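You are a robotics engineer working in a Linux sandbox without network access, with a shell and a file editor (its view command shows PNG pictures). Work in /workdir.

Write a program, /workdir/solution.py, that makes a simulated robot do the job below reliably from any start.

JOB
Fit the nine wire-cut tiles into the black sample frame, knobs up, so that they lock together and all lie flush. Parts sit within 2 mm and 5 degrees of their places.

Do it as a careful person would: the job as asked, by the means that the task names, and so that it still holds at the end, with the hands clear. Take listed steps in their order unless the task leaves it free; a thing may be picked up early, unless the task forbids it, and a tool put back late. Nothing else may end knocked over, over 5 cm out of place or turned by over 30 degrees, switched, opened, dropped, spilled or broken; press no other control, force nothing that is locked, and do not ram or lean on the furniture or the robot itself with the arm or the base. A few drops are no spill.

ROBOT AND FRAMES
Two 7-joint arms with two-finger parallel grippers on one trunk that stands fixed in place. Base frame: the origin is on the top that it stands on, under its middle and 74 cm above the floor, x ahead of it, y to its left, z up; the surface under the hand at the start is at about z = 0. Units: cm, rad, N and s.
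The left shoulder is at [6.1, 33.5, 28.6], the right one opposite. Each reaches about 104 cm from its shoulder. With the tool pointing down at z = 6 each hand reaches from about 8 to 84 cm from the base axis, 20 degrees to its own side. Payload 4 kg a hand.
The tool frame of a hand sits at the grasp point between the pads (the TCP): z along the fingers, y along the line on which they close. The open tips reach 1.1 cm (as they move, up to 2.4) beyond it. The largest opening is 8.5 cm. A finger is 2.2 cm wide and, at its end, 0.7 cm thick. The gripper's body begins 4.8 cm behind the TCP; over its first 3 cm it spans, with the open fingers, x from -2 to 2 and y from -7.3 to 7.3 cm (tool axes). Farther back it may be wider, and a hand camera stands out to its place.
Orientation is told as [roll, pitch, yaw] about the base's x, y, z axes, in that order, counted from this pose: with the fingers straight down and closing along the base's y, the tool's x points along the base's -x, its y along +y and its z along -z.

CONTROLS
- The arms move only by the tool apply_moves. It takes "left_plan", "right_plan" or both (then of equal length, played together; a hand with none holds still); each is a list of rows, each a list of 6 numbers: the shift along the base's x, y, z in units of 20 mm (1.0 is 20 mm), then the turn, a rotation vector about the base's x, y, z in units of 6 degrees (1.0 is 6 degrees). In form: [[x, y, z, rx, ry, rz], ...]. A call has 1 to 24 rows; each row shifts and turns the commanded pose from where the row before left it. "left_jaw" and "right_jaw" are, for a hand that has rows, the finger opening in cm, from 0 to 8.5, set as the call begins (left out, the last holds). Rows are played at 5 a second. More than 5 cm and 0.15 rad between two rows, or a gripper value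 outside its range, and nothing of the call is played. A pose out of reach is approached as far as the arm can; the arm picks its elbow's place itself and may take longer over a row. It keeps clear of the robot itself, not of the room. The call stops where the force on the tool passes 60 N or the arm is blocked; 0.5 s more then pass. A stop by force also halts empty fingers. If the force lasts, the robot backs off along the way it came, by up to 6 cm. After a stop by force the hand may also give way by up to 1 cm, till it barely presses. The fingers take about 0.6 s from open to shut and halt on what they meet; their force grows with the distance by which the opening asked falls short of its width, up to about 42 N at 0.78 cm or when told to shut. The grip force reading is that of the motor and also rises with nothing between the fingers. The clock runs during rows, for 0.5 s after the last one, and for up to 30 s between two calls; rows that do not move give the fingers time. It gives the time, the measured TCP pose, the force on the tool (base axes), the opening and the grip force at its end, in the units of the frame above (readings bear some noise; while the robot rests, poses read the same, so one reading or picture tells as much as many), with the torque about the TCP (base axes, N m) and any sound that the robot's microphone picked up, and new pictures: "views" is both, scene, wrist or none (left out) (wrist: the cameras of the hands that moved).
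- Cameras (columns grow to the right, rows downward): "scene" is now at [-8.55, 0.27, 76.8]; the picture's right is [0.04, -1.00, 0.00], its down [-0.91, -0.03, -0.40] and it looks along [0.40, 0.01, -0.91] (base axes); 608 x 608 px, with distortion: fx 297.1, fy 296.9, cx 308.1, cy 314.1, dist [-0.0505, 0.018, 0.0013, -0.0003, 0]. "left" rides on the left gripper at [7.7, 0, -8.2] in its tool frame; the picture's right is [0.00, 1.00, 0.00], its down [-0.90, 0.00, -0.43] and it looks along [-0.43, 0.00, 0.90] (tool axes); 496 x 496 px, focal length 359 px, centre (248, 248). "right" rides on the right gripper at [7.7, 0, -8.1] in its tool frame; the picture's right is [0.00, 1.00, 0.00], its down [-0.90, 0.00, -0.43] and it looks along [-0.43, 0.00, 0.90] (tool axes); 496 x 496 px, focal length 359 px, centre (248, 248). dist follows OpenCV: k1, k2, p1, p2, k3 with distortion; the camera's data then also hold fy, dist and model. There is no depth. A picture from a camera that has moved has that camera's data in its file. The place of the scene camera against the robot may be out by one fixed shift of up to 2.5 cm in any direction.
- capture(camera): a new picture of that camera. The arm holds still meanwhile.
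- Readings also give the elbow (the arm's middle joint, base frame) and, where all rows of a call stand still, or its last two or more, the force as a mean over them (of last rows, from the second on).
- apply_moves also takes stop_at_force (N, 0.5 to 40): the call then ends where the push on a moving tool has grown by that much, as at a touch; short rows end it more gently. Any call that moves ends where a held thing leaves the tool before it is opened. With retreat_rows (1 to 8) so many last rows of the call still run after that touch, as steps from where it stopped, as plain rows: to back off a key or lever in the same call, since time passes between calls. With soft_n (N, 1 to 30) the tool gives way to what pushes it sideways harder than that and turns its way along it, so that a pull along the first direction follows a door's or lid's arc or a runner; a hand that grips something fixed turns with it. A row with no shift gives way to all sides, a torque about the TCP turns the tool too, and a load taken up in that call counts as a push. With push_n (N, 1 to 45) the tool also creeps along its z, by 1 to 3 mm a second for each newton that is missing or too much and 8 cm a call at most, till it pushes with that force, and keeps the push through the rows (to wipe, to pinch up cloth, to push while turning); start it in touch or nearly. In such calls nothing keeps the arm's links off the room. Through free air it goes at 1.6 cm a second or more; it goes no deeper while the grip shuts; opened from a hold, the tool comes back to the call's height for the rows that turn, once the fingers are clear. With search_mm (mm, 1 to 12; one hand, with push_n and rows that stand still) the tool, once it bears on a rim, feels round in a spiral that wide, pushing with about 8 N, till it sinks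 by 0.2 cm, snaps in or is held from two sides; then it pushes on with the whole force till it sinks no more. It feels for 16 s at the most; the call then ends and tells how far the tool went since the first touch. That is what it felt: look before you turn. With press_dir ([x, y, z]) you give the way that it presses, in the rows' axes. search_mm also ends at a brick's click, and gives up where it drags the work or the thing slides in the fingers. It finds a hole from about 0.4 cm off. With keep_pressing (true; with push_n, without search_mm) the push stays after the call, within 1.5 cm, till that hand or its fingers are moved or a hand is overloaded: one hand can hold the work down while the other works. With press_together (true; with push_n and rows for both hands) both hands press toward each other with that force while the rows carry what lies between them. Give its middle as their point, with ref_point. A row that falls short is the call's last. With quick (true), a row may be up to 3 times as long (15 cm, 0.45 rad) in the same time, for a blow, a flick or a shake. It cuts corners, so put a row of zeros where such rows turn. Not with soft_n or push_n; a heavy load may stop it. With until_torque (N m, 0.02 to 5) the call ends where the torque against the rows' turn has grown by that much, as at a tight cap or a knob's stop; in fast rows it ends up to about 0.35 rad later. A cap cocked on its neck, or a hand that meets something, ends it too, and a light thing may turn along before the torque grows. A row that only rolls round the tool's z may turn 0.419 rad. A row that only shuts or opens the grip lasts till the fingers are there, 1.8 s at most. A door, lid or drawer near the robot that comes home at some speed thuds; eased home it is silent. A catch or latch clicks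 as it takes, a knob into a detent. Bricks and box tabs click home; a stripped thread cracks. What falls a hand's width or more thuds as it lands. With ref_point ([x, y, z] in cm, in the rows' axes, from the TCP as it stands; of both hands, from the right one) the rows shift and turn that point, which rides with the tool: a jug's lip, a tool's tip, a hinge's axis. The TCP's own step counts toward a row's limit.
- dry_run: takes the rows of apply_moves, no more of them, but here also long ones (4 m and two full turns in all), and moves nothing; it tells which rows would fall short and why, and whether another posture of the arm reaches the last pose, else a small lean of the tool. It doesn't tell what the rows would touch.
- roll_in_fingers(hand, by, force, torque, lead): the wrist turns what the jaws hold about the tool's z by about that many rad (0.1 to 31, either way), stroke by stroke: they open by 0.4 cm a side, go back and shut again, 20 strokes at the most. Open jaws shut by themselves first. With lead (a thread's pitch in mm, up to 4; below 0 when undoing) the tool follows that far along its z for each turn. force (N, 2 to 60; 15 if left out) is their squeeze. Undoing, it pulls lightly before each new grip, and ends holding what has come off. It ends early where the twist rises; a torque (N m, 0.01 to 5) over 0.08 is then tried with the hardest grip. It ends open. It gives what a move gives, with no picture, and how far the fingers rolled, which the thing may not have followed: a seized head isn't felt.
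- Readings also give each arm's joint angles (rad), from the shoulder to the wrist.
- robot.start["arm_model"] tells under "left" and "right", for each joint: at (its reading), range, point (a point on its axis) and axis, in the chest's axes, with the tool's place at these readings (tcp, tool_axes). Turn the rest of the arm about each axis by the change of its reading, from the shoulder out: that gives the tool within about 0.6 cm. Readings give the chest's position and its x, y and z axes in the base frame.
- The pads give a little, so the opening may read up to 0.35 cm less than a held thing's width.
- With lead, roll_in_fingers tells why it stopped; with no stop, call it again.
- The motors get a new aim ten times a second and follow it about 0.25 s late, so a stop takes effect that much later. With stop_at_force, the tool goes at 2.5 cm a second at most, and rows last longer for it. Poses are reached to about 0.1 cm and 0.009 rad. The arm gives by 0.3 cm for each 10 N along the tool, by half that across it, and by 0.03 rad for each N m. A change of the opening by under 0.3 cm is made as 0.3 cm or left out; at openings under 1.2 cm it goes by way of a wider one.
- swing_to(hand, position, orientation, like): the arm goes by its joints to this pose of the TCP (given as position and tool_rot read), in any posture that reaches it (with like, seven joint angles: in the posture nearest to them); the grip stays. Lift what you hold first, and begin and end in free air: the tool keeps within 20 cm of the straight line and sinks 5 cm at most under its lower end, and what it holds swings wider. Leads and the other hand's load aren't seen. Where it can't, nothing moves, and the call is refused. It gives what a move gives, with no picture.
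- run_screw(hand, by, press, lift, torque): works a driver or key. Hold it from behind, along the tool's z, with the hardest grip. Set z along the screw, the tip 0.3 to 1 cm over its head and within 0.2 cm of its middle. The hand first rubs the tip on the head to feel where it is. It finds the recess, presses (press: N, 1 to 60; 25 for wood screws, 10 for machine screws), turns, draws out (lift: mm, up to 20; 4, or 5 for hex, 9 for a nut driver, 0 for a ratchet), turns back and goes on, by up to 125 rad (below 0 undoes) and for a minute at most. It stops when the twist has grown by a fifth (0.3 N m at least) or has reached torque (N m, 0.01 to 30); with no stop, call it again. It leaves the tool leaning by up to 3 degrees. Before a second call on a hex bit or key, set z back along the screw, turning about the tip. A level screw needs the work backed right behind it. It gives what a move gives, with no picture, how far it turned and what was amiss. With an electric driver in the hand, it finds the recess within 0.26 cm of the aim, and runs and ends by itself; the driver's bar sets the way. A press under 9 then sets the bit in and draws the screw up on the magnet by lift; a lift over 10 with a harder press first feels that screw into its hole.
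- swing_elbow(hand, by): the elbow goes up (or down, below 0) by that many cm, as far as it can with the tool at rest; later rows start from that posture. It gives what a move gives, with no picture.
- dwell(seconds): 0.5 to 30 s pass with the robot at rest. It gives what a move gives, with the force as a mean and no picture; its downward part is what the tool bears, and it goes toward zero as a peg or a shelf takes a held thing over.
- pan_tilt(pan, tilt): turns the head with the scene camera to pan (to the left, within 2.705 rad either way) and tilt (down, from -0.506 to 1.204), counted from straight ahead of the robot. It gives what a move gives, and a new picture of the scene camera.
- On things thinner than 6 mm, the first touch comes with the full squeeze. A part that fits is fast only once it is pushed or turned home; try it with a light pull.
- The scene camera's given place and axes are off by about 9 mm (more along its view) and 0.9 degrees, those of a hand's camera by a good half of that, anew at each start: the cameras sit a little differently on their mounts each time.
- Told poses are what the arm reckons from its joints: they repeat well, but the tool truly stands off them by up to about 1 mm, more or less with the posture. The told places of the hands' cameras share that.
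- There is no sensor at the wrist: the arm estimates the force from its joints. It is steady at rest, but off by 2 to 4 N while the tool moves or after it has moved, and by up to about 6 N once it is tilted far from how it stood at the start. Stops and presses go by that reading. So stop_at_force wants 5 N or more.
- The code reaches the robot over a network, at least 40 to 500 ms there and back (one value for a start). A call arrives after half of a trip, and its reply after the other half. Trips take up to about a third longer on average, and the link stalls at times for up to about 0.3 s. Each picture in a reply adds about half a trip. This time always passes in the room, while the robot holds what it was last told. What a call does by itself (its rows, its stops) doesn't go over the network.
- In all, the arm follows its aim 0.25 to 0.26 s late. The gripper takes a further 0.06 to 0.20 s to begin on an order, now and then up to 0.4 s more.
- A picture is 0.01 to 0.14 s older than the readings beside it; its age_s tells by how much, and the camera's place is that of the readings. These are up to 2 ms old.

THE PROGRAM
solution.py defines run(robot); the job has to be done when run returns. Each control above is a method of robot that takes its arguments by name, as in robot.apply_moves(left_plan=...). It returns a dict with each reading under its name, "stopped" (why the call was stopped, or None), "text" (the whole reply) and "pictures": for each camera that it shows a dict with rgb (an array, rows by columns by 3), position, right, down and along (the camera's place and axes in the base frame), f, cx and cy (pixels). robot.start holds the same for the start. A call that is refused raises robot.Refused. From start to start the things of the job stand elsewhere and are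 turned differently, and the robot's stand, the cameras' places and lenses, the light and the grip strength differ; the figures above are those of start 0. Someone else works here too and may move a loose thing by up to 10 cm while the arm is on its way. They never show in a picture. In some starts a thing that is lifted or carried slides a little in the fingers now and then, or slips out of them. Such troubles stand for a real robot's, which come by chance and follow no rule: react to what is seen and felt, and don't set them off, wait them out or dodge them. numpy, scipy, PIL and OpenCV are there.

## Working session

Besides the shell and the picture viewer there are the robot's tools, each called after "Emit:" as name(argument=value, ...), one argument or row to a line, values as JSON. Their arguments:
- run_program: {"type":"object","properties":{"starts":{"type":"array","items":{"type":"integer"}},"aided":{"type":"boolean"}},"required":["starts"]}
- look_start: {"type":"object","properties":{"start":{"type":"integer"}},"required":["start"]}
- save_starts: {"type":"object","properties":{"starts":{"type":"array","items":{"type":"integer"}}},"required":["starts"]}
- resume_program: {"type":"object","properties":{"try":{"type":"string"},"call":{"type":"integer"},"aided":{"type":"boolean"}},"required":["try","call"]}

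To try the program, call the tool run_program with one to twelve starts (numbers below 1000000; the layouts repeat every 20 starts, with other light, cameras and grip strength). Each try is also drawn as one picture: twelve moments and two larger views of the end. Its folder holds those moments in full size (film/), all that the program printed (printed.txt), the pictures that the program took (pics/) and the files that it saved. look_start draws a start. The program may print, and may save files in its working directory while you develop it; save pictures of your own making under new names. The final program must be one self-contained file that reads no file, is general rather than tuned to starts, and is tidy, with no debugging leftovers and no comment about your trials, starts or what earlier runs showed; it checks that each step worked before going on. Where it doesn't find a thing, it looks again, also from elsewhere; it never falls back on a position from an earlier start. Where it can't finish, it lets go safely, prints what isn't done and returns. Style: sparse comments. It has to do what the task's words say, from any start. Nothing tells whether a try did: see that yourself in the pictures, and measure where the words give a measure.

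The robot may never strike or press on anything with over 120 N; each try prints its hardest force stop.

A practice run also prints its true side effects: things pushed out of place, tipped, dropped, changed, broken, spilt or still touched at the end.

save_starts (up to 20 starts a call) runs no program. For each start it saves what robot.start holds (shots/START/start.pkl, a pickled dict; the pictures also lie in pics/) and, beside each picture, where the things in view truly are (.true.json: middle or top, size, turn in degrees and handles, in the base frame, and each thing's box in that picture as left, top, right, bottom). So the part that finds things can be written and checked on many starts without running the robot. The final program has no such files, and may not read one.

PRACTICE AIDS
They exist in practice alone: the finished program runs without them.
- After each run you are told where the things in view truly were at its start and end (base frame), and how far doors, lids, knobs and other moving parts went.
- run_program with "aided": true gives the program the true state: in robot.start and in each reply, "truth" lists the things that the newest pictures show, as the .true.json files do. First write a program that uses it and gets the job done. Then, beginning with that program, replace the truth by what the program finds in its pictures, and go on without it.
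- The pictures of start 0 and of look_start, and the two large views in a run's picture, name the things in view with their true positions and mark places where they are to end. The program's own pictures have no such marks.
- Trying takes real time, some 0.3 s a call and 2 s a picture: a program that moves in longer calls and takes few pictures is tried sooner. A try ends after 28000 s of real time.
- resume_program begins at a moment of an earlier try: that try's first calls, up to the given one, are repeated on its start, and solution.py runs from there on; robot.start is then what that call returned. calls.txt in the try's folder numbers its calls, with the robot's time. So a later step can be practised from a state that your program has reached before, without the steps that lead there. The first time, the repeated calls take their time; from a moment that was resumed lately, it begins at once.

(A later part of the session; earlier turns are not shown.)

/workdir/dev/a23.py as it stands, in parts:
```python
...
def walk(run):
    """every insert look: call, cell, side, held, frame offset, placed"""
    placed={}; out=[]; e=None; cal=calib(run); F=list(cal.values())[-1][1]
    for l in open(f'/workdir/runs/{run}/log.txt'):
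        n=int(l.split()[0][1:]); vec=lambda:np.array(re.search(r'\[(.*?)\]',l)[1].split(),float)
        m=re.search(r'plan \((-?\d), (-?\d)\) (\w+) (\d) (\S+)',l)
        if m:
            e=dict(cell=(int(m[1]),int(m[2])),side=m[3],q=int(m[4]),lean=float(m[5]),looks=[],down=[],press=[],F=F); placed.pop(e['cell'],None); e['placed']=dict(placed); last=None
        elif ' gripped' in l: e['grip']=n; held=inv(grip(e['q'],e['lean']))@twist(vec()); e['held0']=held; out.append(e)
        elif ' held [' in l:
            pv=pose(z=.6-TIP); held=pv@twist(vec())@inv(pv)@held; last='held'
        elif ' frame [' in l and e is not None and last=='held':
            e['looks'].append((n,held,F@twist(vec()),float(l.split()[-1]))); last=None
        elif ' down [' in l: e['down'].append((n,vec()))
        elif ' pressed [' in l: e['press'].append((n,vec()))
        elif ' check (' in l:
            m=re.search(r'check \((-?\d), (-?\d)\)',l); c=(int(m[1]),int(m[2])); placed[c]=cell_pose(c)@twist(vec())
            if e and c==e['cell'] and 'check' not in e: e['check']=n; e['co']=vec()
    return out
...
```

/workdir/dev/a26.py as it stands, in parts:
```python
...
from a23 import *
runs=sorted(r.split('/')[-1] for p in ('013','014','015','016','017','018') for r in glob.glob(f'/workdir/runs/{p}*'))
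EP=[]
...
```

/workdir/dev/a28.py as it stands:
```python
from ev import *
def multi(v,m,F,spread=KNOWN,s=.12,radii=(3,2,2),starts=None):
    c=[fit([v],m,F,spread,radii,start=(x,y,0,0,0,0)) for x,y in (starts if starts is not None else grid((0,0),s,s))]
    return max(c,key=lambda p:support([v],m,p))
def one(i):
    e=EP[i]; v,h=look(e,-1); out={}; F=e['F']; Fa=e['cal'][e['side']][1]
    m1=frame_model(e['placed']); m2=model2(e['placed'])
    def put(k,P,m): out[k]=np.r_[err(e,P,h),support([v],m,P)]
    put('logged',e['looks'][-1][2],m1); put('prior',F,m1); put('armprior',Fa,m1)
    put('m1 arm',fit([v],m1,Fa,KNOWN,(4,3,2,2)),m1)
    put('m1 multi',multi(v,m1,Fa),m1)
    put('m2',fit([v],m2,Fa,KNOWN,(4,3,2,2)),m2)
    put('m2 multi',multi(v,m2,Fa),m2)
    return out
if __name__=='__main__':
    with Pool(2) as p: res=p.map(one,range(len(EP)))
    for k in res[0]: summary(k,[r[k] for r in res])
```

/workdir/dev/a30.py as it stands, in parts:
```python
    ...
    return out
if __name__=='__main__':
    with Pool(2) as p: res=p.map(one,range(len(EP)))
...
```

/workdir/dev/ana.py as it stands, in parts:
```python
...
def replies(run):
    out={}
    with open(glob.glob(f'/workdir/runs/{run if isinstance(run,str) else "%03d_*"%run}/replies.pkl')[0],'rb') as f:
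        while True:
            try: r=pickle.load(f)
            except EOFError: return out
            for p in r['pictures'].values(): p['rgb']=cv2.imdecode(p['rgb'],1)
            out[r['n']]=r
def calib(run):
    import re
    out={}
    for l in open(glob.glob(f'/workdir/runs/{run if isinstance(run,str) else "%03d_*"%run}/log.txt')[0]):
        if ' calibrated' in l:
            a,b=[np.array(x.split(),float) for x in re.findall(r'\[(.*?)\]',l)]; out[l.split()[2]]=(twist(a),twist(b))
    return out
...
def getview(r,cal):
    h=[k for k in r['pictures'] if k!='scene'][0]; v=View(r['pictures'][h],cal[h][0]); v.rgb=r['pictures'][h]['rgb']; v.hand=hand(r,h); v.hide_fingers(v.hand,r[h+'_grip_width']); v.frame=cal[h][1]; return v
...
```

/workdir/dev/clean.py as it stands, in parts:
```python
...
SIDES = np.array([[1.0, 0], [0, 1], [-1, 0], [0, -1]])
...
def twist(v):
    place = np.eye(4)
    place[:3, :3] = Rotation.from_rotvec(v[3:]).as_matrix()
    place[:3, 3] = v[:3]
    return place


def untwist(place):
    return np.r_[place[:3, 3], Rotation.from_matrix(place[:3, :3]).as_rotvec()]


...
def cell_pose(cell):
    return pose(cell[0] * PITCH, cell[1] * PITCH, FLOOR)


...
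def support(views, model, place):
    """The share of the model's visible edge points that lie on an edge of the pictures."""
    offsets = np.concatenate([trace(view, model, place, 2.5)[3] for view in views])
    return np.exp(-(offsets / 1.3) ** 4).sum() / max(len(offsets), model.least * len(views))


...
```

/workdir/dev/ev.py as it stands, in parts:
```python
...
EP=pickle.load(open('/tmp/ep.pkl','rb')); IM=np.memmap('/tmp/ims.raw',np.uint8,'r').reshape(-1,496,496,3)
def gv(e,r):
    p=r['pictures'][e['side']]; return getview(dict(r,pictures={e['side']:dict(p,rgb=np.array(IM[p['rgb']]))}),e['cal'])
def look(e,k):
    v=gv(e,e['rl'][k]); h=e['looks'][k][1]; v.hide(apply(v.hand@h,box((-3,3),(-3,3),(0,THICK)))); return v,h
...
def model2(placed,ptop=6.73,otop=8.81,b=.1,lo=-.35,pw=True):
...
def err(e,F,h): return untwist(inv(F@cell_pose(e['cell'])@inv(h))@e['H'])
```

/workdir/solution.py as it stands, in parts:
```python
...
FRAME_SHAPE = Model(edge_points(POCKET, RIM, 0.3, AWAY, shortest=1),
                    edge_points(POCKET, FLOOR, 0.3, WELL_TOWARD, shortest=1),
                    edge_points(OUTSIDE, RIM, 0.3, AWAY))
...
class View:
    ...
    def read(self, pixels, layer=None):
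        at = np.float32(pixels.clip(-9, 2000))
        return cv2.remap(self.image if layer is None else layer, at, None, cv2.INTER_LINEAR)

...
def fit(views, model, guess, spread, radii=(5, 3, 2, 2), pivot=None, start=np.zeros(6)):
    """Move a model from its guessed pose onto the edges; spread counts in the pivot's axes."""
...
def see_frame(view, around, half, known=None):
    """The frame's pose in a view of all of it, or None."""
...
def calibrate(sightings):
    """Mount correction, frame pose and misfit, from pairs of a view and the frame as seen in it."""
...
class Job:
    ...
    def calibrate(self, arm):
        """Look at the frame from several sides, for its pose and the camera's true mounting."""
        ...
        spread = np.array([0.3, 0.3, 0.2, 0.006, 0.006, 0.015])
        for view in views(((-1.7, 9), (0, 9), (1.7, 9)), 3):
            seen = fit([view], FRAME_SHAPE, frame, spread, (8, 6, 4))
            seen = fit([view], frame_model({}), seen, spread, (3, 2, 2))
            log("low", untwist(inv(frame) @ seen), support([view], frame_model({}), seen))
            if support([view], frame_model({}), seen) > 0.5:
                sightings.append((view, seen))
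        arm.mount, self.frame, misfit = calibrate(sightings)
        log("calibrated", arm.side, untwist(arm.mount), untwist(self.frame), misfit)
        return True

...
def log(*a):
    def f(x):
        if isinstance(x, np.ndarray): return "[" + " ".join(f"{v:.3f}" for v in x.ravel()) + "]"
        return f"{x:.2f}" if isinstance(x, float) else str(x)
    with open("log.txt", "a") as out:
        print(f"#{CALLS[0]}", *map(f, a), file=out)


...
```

View /tmp/a.png

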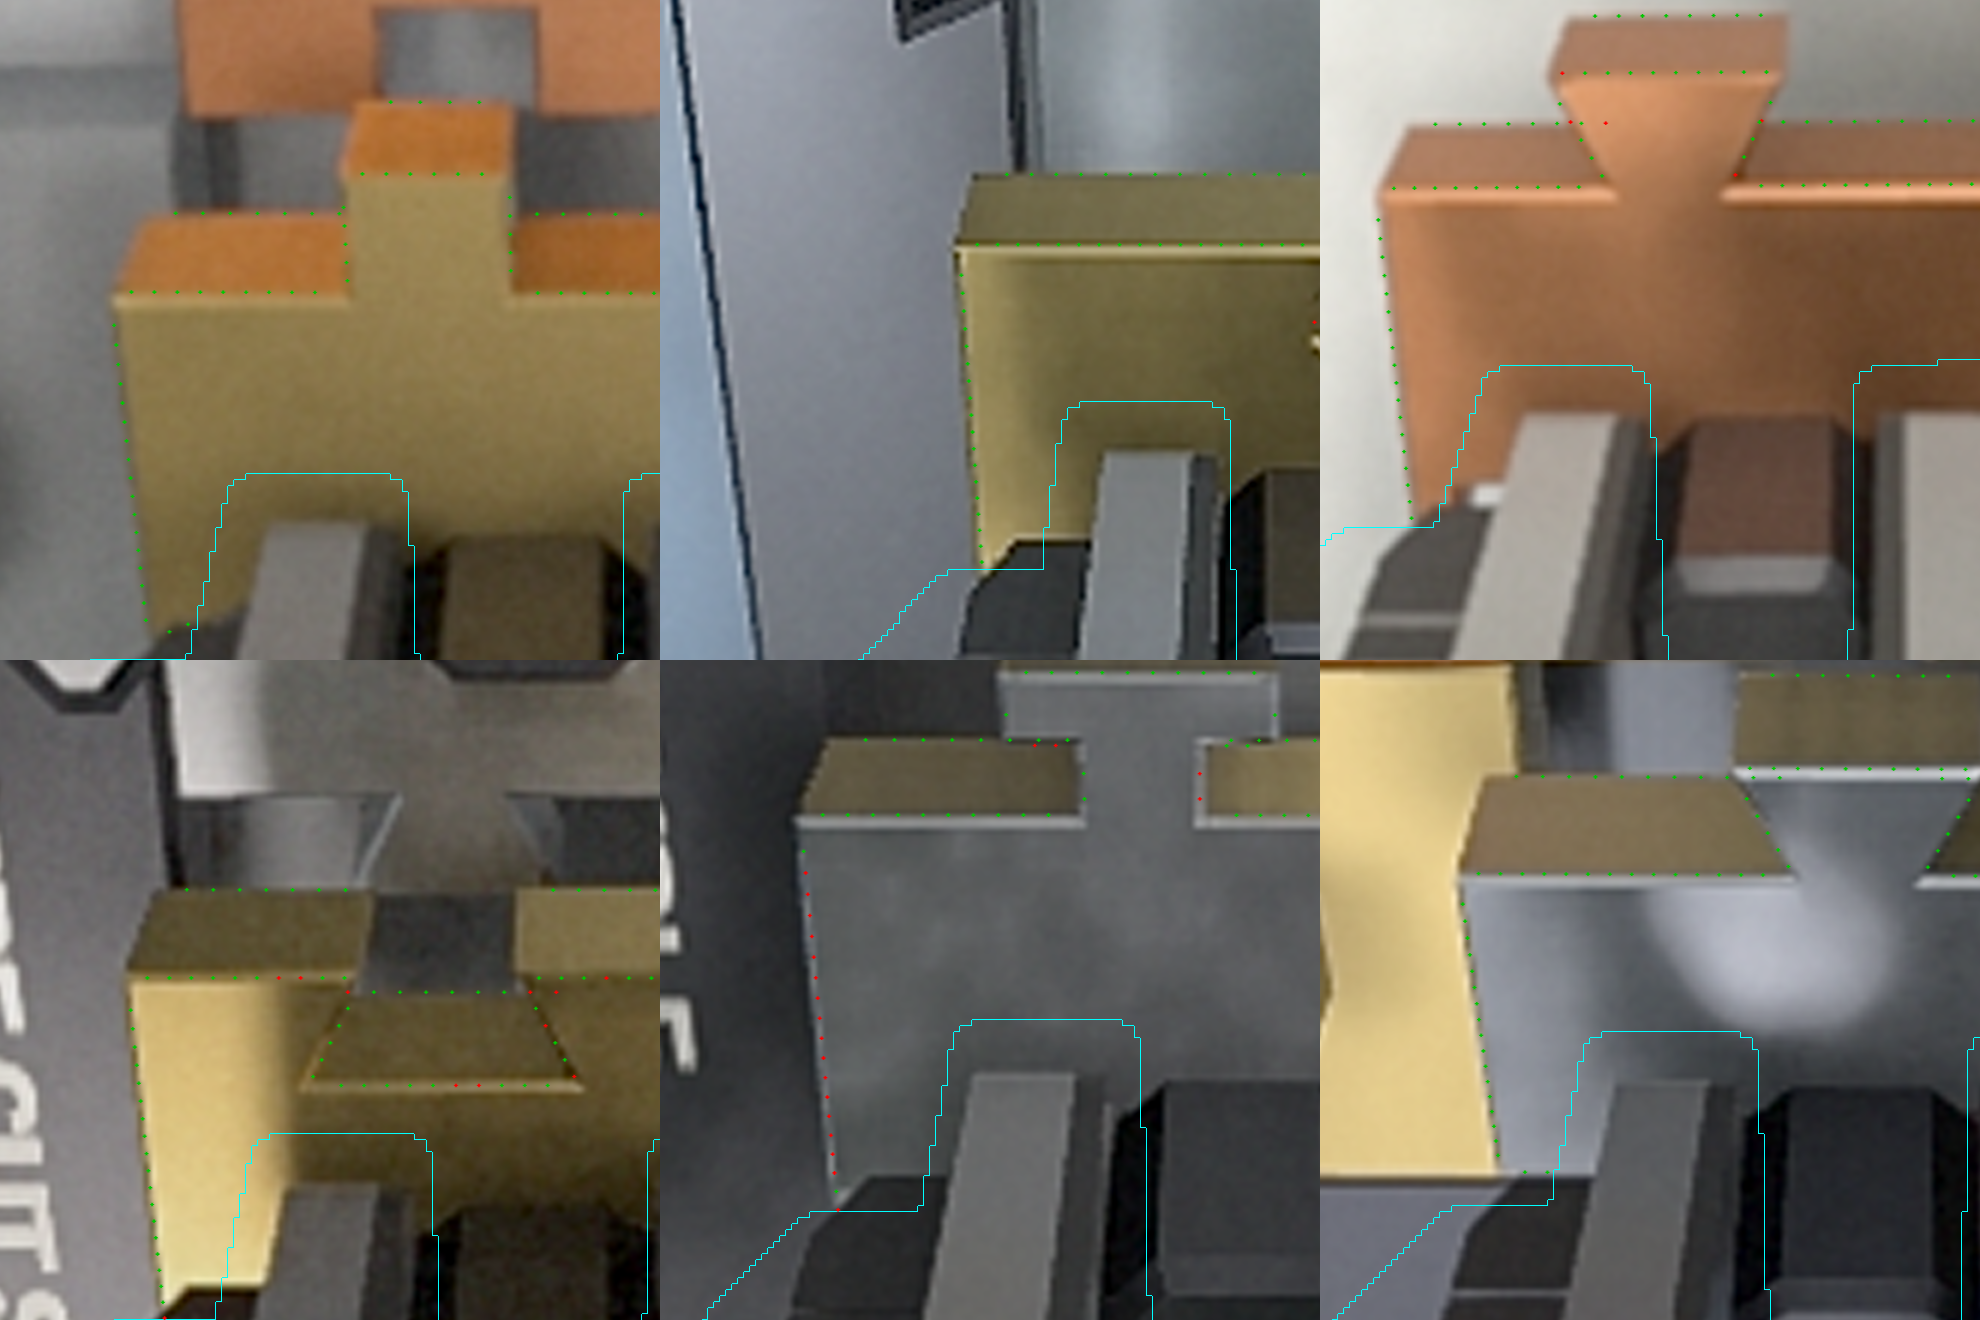

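View /tmp/b.png

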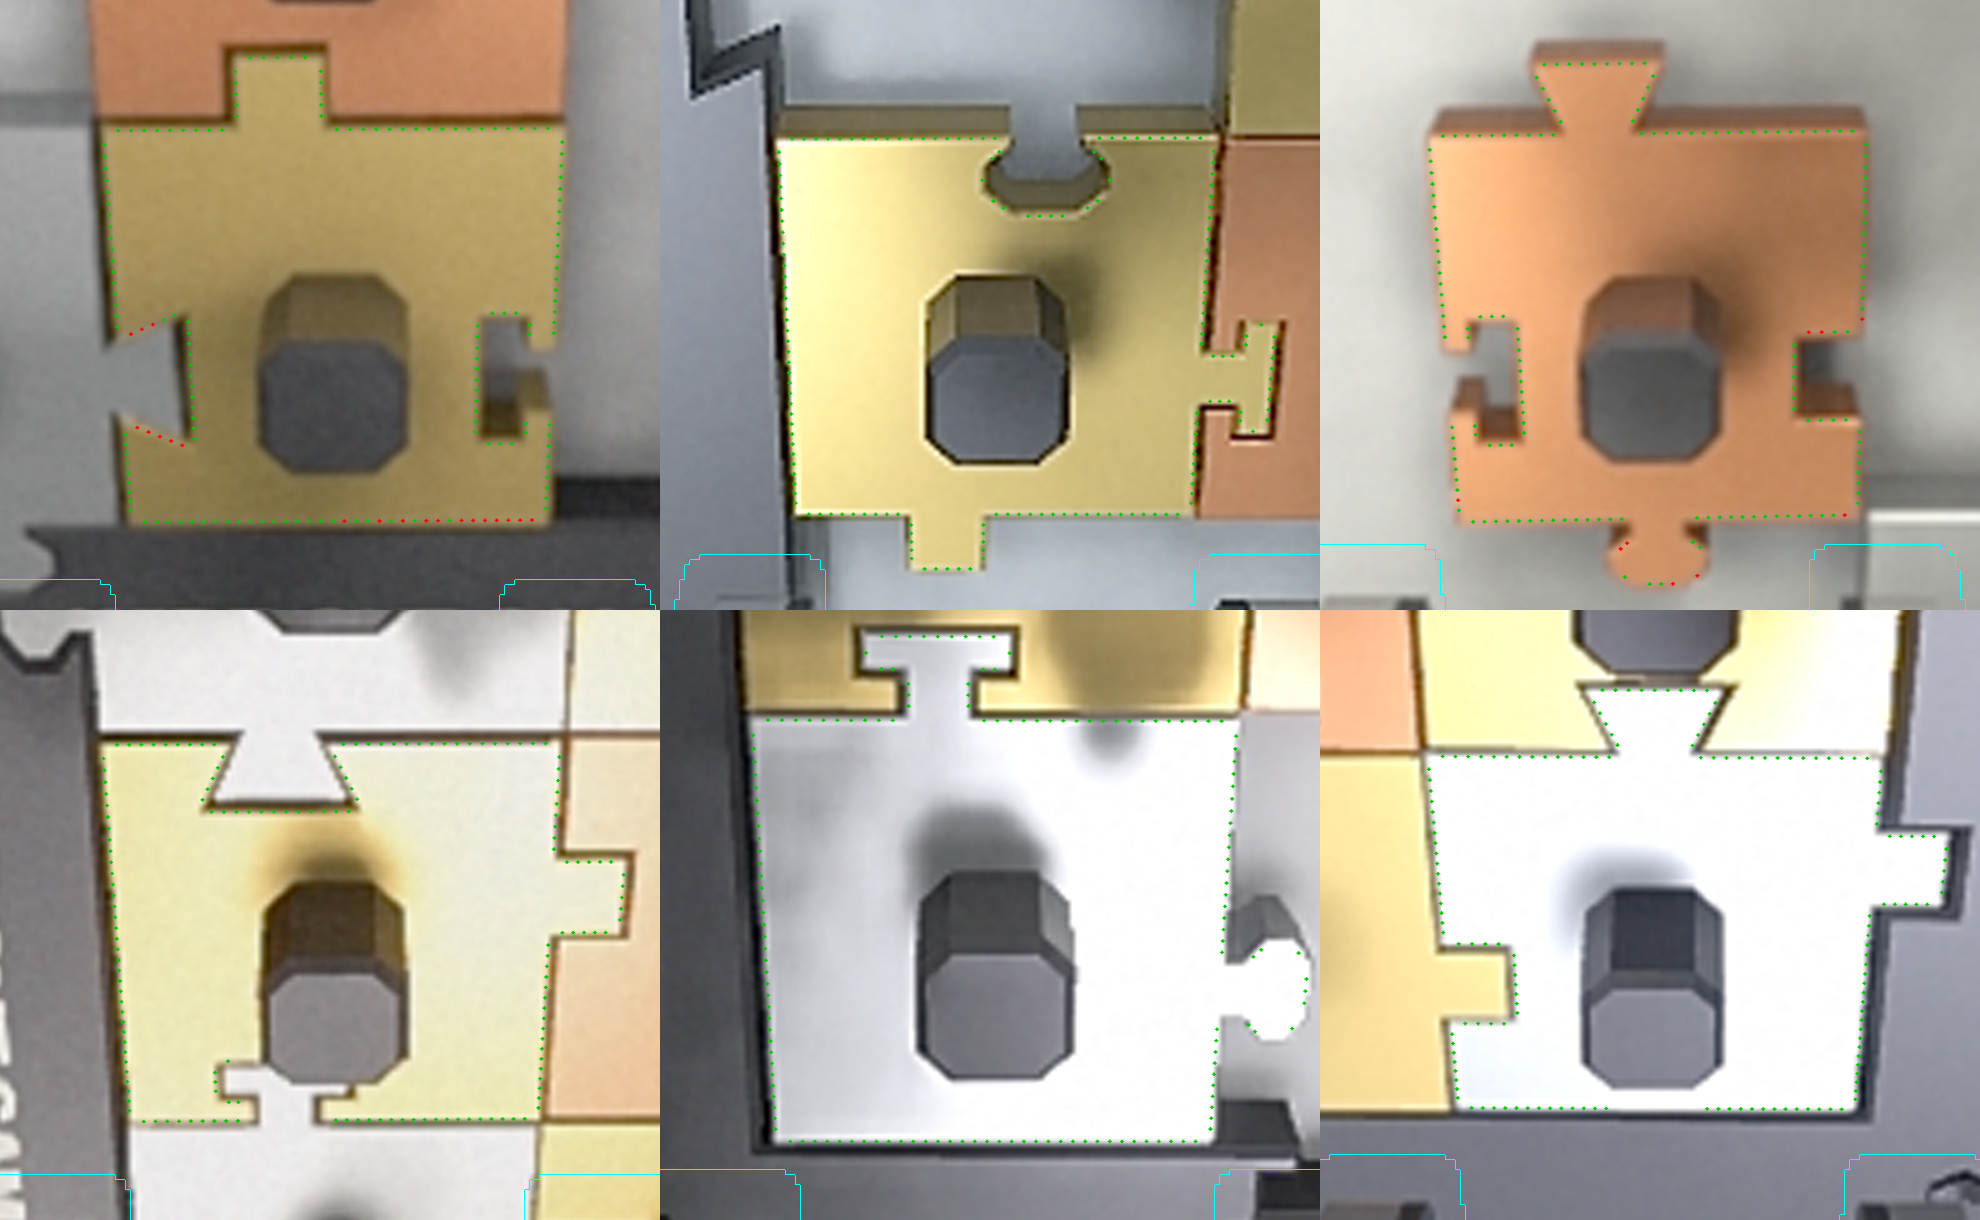

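```bash
cd /workdir/dev; cat > a32.py <<'E'
from ev import *
from a28 import multi
ST=.1*np.r_[SIDES,[[0,0]]]
for e in EP:
    if len(e['looks'])<3: continue
    c=e['cell']; Fa=e['cal'][e['side']][1]; m2=model2(e['placed'],6.72,8.82)
    vc=gv(e,e['rc']); pl=dict(e['placed']); pl[c]=cell_pose(c)@twist(e['co']); mc=model2(pl,6.72,8.82); Q=multi(vc,mc,Fa,starts=ST)
    print(e['run'],c,e['side'],e['q'],e['lean'],'n',len(e['looks']),'force',e['force'],'final H vs check',err(e,Q,e['looks'][-1][1])[[0,1,5]])
    for k in (0,1):
        v,h=look(e,k); P=multi(v,m2,Fa,starts=ST); L=e['looks'][k][2]
        f=lambda P:untwist(inv(Q@cell_pose(c)@inv(h))@P@cell_pose(c)@inv(h))[[0,1,2,5]]
        print('   logged',f(L),'%.2f'%e['looks'][k][3],'m2',f(P),'%.2f'%support([v],m2,P),'held tilt',untwist(inv(e['held0'])@h),'down',e['down'][k][1][[0,1,2,5]])
E
time OMP_NUM_THREADS=1 python3 a32.py
```

```text
013_start13 (1, 0) right 0 0.0 n 3 force [1.1, -1.5, 6.9] final H vs check [ 0.02   0.06  -0.005]
   logged [-0.022  0.022 -0.045 -0.   ] 0.81 m2 [-0.022  0.029 -0.04   0.   ] 0.76 held tilt [-0.001  0.06  -0.001  0.001 -0.003 -0.   ] down [-0.037 -0.041  1.091 -0.006]
   logged [-0.016 -0.007 -0.048 -0.001] 0.79 m2 [-0.018  0.002 -0.042 -0.   ] 0.76 held tilt [ 0.002  0.033  0.002  0.    -0.002  0.002] down [-0.006  0.063  1.106 -0.004]
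014_start0 (1, 1) right 0 0.0 n 4 force [-3.8, 1.1, 13.0] final H vs check [ 0.048 -0.003  0.003]
   logged [-0.017  0.013  0.017  0.001] 0.83 m2 [-0.01   0.005 -0.002  0.001] 0.81 held tilt [ 0.014  0.035  0.01   0.001  0.003 -0.004] down [-0.019  0.02   1.058 -0.004]
   logged [-0.031  0.02   0.021  0.001] 0.82 m2 [-0.021  0.012  0.004  0.001] 0.81 held tilt [ 0.008  0.045  0.016 -0.     0.006 -0.001] down [ 0.043  0.047  1.059 -0.001]
014_start18 (-1, -1) left 3 0.0 n 3 force [0.7, 2.8, 11.2] final H vs check [-0.009  0.067  0.004]
   logged [-0.015  0.008 -0.028 -0.   ] 0.88 m2 [-0.019 -0.001 -0.029 -0.002] 0.86 held tilt [-0.023  0.024  0.012  0.002 -0.001 -0.   ] down [-0.027 -0.022  0.975  0.003]
   logged [-0.019  0.015 -0.013  0.001] 0.86 m2 [-0.019  0.007 -0.015 -0.   ] 0.84 held tilt [-0.024  0.003  0.038  0.003 -0.002 -0.   ] down [-0.042  0.026  0.983 -0.006]
015_start26 (0, 1) left 3 -0.35 n 3 force [-2.5, 0.2, 11.5] final H vs check [-0.02   0.051 -0.002]
   logged [-0.074  0.042 -0.015 -0.   ] 0.68 m2 [ 0.018 -0.001 -0.014 -0.   ] 0.76 held tilt [-0.076 -0.017  0.012 -0.002  0.    -0.002] down [ 0.346 -0.036  1.12  -0.002]
   logged [-0.091  0.061 -0.024 -0.   ] 0.71 m2 [ 0.008  0.019 -0.009 -0.   ] 0.79 held tilt [-0.042 -0.24   0.007 -0.099  0.002  0.003] down [ 0.333 -0.075  1.207 -0.003]
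017_start31 (0, 0) left 2 0.0 n 3 force [1.2, 4.0, 12.2] final H vs check [-0.053 -0.057 -0.   ]
   logged [-0.042 -0.056  0.     0.001] 0.85 m2 [-0.011 -0.05   0.006  0.001] 0.90 held tilt [ 0.     0.013  0.031 -0.    -0.001  0.001] down [-0.056 -0.052  1.005 -0.002]
   logged [-0.05  -0.037 -0.002  0.   ] 0.83 m2 [-0.019 -0.027  0.001  0.   ] 0.89 held tilt [ 0.026 -0.008  0.056 -0.001 -0.003 -0.   ] down [-0.066  0.003  1.033 -0.004]
017_start35 (0, -1) left 3 0.0 n 3 force [-0.6, 2.3, 12.2] final H vs check [-0.064  0.063  0.002]
   logged [ 0.014 -0.002  0.     0.001] 0.89 m2 [ 0.002 -0.003  0.008 -0.   ] 0.87 held tilt [ 0.012  0.018  0.005  0.002 -0.    -0.006] down [-0.057  0.074  1.013  0.001]
   logged [-0.004 -0.003  0.008  0.001] 0.89 m2 [-0.021 -0.005  0.02  -0.   ] 0.86 held tilt [ 0.005  0.036  0.013  0.006  0.001 -0.005] down [0.062 0.031 0.962 0.001]
018_start100 (1, 0) left 2 0.0 n 6 force [-4.6, 6.2, 10.5] final H vs check [-0.04  -0.023 -0.003]
   logged [-0.064 -0.012 -0.02  -0.001] 0.72 m2 [-0.002  0.036  0.008 -0.001] 0.87 held tilt [ 0.033  0.001  0.013  0.001 -0.002  0.002] down [-0.119 -0.028  1.027 -0.005]
   logged [-0.057 -0.043 -0.022 -0.001] 0.73 m2 [ 0.008  0.018  0.003 -0.001] 0.86 held tilt [ 0.035  0.017  0.038  0.003 -0.008  0.003] down [0.028 0.034 0.973 0.003]
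018_start100 (-1, 1) left 2 0.0 n 5 force [-5.4, 1.5, 9.4] final H vs check [ 0.084 -0.001 -0.007]
   logged [-0.023 -0.213  0.014 -0.003] 0.44 m2 [-0.023  0.016  0.03  -0.   ] 0.84 held tilt [ 0.02  -0.006  0.017 -0.    -0.002  0.001] down [-0.01  -0.062  1.117  0.002]
   logged [ 0.006 -0.147 -0.009 -0.004] 0.42 m2 [ 0.01  -0.001  0.013 -0.001] 0.84 held tilt [ 0.013  0.006  0.027  0.001 -0.004 -0.   ] down [-0.022 -0.033  1.129 -0.004]
018_start106 (1, 0) left 2 -0.35 n 3 force [-2.6, 4.3, 11.8] final H vs check [-0.033  0.036  0.001]
   logged [-0.102  0.024 -0.    -0.001] 0.89 m2 [ 0.001  0.044  0.005 -0.001] 0.84 held tilt [ 0.054 -0.062 -0.005  0.     0.001 -0.002] down [ 0.382  0.016  1.026 -0.001]
   logged [-0.094  0.021 -0.008 -0.002] 0.89 m2 [ 0.007  0.035 -0.002 -0.002] 0.83 held tilt [ 0.063 -0.055  0.017 -0.    -0.004 -0.004] down [ 0.384 -0.003  1.038 -0.   ]
018_start110 (1, -1) right 3 -0.55 n 7 force [-1.1, 0.6, 13.2] final H vs check [ 0.088 -0.008  0.003]
   logged [-0.017  0.037  0.026  0.003] 0.68 m2 [-0.015  0.049  0.029  0.004] 0.63 held tilt [ 0.001 -0.023  0.033 -0.003 -0.003 -0.001] down [ 0.536 -0.017  0.965  0.001]
   logged [-0.006  0.043  0.019  0.003] 0.68 m2 [-0.008  0.05   0.017  0.004] 0.62 held tilt [-0.007 -0.03   0.059  0.001 -0.004 -0.001] down [0.581 0.05  0.963 0.002]
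018_start111 (0, 1) left 2 0.0 n 4 force [-3.8, 4.8, 13.3] final H vs check [-0.049 -0.016  0.005]
   logged [-0.008 -0.011  0.012  0.   ] 0.76 m2 [ 0.02  -0.008 -0.004  0.001] 0.84 held tilt [ 0.029  0.017  0.016  0.    -0.001  0.   ] down [0.033 0.025 0.988 0.001]
   logged [ 0.005 -0.001  0.025  0.001] 0.73 m2 [0.032 0.007 0.015 0.002] 0.81 held tilt [ 0.03   0.025  0.028  0.    -0.001  0.001] down [ 0.032 -0.096  0.986 -0.   ]
real	0m2.195s
user	0m2.141s
sys	0m0.048s
```

```bash
cd /workdir; grep -vE " spot | low | elbow | miss |as was asked" runs/018_start110/log.txt | awk '/plan \(1, -1\)/{p=1} p{print} /check \(1, -1\)/{if(p)exit}' | cut -c1-130;  grep -vE " spot | low | elbow | miss |as was asked" runs/018_start111/log.txt | awk '/plan \(0, 1\)/{p=1} p{print} /check \(0, 1\)/{if(p)exit}' | cut -c1-130
```

```text
#303 plan (1, -1) right 3 -0.55 True 0.14 -0.50 gate [13.000 -4.410] 2.20 
#305 peek (1, -1) (1, -1) [0.175 -0.152 0.061 -0.002 -0.000 -0.000] 0.98 0.08
#308 gripped 1.39 [-0.031 0.067 0.003 0.001 0.001 -0.004] 0.82
#311 held [0.030 -0.006 0.019 0.002 -0.003 -0.002] 0.87
#311 frame [-0.023 0.037 -0.008 0.001 -0.002 0.006] 0.68
#312 settled [0.741 -0.007 1.261 0.002 -0.004 -0.000]
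#313 down [0.536 -0.017 0.965 0.001 -0.005 0.001] [-2.9, -0.6, 0.4]
#314 held [0.029 -0.011 0.015 0.001 0.004 -0.001] 0.83
#314 frame [-0.019 0.024 -0.007 0.000 -0.001 0.005] 0.68
#316 settled [0.766 0.009 1.283 0.002 0.002 -0.002]
#317 down [0.581 0.050 0.963 0.002 -0.000 0.002] [-0.8, -1.0, -0.7]
#318 pressed [0.567 -0.030 0.865 0.004 -0.005 0.004] [-3.1, -2.8, 11.8]
#319 held [-0.010 -0.024 -0.001 0.000 0.004 -0.003] 0.77
#319 frame [-0.025 0.029 -0.018 0.001 -0.001 0.005] 0.64
#320 settled [0.760 -0.029 1.167 0.004 -0.002 0.001]
#321 down [0.575 -0.058 0.870 0.004 -0.002 0.001] [-1.4, 0.1, 1.6]
#322 pressed [0.572 -0.088 0.847 0.007 -0.006 0.003] [-2.1, -0.4, 11.9]
#323 held [-0.018 -0.011 0.032 0.005 0.059 0.008] 0.89
#323 frame [-0.049 0.028 -0.017 0.000 -0.001 0.005] 0.60
#325 settled [0.852 0.031 1.142 -0.001 0.006 0.002]
#326 down [0.675 0.032 0.839 -0.001 0.006 0.002] [-0.2, 0.7, 3.3]
#327 pressed [0.160 -0.095 0.161 -0.004 0.006 0.004] [-0.4, 3.4, 2.4]
#328 held [0.009 -0.005 0.001 -0.005 -0.001 0.003] 0.85
#328 frame [-0.023 0.051 -0.011 0.001 0.000 0.006] 0.64
#329 settled [0.847 0.023 1.200 0.001 -0.004 -0.001]
#330 down [0.629 -0.057 0.925 0.000 -0.004 -0.001] [-1.0, -0.3, 1.8]
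#331 pressed [0.623 -0.047 0.917 -0.001 -0.007 0.001] [-1.9, -1.5, 11.9]
#332 held [0.013 0.050 -0.005 -0.000 0.003 -0.002] 0.90
#332 frame [-0.017 0.001 -0.020 0.001 -0.001 0.005] 0.56
#337 settled [0.803 -0.104 1.144 -0.001 0.003 -0.000]
#338 down [0.635 -0.074 0.908 -0.001 0.005 -0.000] [0.8, -0.3, 0.0]
#339 pressed [0.629 -0.074 0.899 0.000 0.000 0.002] [0.1, -1.6, 10.7]
#340 held [0.015 -0.030 -0.003 -0.000 0.005 -0.002] 0.88
#340 frame [-0.040 -0.046 -0.032 0.001 -0.002 0.004] 0.53
#345 settled [0.785 0.028 1.221 0.006 0.002 -0.000]
#346 down [-0.012 -0.014 0.070 0.008 -0.001 -0.000] [-0.3, 2.4, 1.6]
#347 pressed [-0.054 -0.024 0.063 0.007 -0.003 0.001] [-1.1, 0.6, 13.2]
#349 frame [-0.057 0.023 -0.031 -0.003 -0.002 0.003] 0.71
#349 check (1, -1) [0.029 -0.078 0.002 -0.001 0.000 0.002] 0.83 0.89
#198 plan (0, 1) left 0 0 True -1.90 2.23 gate [0.000 13.000] 0.44 
#200 peek (0, 1) (0, 1) [0.073 -0.053 -0.014 -0.000 -0.000 -0.000] 0.98 0.13
#203 gripped 1.40 [0.022 0.002 0.015 0.004 0.003 0.004] 0.95
#204    ! apply_moves stopped in row 7 (left hand): the held thing left the tool
#204 aside (0, 1) 0.00 [54.870 35.530 8.110]
#210 plan (0, 1) left 2 0 True 1.61 -0.91 gate [0.000 13.000] 0.00 
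#214 peek (0, 1) (0, 1) [-0.195 -0.005 -0.030 0.000 -0.002 -0.001] 0.96 0.08
#217 gripped 1.40 [-0.026 -0.008 -0.002 0.002 -0.001 -0.002] 0.91
#222 held [-0.027 -0.017 0.016 -0.000 0.001 0.000] 0.97
#222 frame [-0.046 0.012 -0.004 -0.002 -0.001 -0.002] 0.76
#227 settled [0.054 -0.003 1.528 0.004 -0.001 0.001]
#228 down [0.033 0.025 0.988 0.004 -0.001 0.001] [-1.9, 1.0, -3.0]
#229 held [-0.001 -0.008 0.012 -0.000 0.000 0.001] 0.96
#229 frame [-0.050 -0.003 0.013 -0.003 -0.002 -0.001] 0.73
#230 settled [0.032 -0.014 1.486 0.004 -0.001 0.001]
#231 down [0.032 -0.096 0.986 -0.000 -0.002 -0.000] [-0.6, -0.3, -0.9]
#232 pressed [-0.078 -0.077 0.906 -0.003 0.003 -0.003] [-4.1, 1.3, 11.1]
#233 held [0.035 0.041 0.006 0.001 -0.003 -0.005] 0.88
#233 frame [-0.051 -0.004 0.015 -0.003 -0.002 -0.002] 0.78
#235 settled [0.030 0.004 1.419 0.005 -0.001 0.000]
#236 down [-0.059 0.042 0.879 0.005 0.001 0.000] [-1.2, -0.1, -2.8]
#237 pressed [-0.099 0.041 0.839 -0.000 -0.008 -0.001] [-3.7, 1.4, 11.5]
#238 held [0.004 -0.033 -0.006 -0.000 -0.002 -0.000] 0.90
#238 frame [-0.047 0.018 0.018 -0.003 -0.002 -0.002] 0.75
#241 settled [-0.009 -0.018 1.530 -0.003 -0.002 -0.002]
#242 down [0.068 -0.005 -0.030 -0.003 -0.002 -0.002] [-0.8, 1.4, -0.9]
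#243 pressed [0.078 0.005 -0.140 -0.005 -0.003 0.005] [-3.8, 4.8, 13.3]
#245 frame [-0.016 0.006 -0.002 0.000 -0.005 -0.002] 0.82
#245 check (0, 1) [0.118 0.012 0.000 0.000 0.000 0.007] 0.99 1.00
```

```bash
cd /workdir/dev; cat > a33.py <<'E'
from ev import *
import solution as S
M1=frame_model; 
def M2(pl): return model2(pl,6.72,8.82)
def one(run):
    R=replies(run); L=open(f'/workdir/runs/{run}/log.txt').read().splitlines()
    ends=[(int(l.split()[0][1:]),l.split()[2]) for l in L if ' calibrated' in l]; lows=[int(l.split()[0][1:]) for l in L if ' low ' in l]
    cal=calib(run); out=[]
    for M in (M1,M2):
        S.frame_model=M; res=[]; sup=[]; lo=0
        for end,side in ends:
            ns=[n for n in R if lo<n<=end and side in R[n]['pictures']]; lo=end; F=cal[side][1]; sight=[]
            for n in ns:
                if n in lows: continue
                v=getview(R[n],{side:(np.eye(4),F)}); s=see_frame(v,F[:2,3],8,F)
                if s is not None: sight.append((v,s)); sup.append(support([v],M({}),s))
                else: sup.append(0)
            mount,frame,_=calibrate(sight); spread=np.array([0.3,0.3,0.2,0.006,0.006,0.015])
            for n in ns:
                if n not in lows: continue
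                v=getview(R[n],{side:(mount,F)}); s=fit([v],FRAME_SHAPE,frame,spread,(8,6,4)); s=fit([v],M({}),s,spread,(3,2,2)); sight.append((v,s)); sup.append(support([v],M({}),s))
            res.append(calibrate(sight))
        d=untwist(inv(res[0][1])@res[-1][1])
        out.append([res[0][2],res[-1][2],norm(d[:2]),abs(d[5]),min(sup),np.mean(sup)])
    return out
if __name__=='__main__':
    runs=sorted(r.split('/')[-1] for p in ('016','017','018') for r in glob.glob(f'/workdir/runs/{p}*'))
    res=np.array([one(r) for r in runs])
    print(res.mean(0)); print(res.max(0)); print(res.min(0))
E
time OMP_NUM_THREADS=1 python3 a33.py
```

```text
[[1.116 0.928 0.098 0.006 0.756 0.899]
 [0.745 0.708 0.098 0.006 0.73  0.858]]
[[3.247 1.319 0.189 0.014 0.852 0.928]
 [1.232 1.244 0.207 0.017 0.783 0.882]]
[[0.595 0.48  0.005 0.001 0.569 0.861]
 [0.327 0.289 0.008 0.    0.    0.788]]
real	0m50.163s
user	0m49.170s
sys	0m0.944s
```

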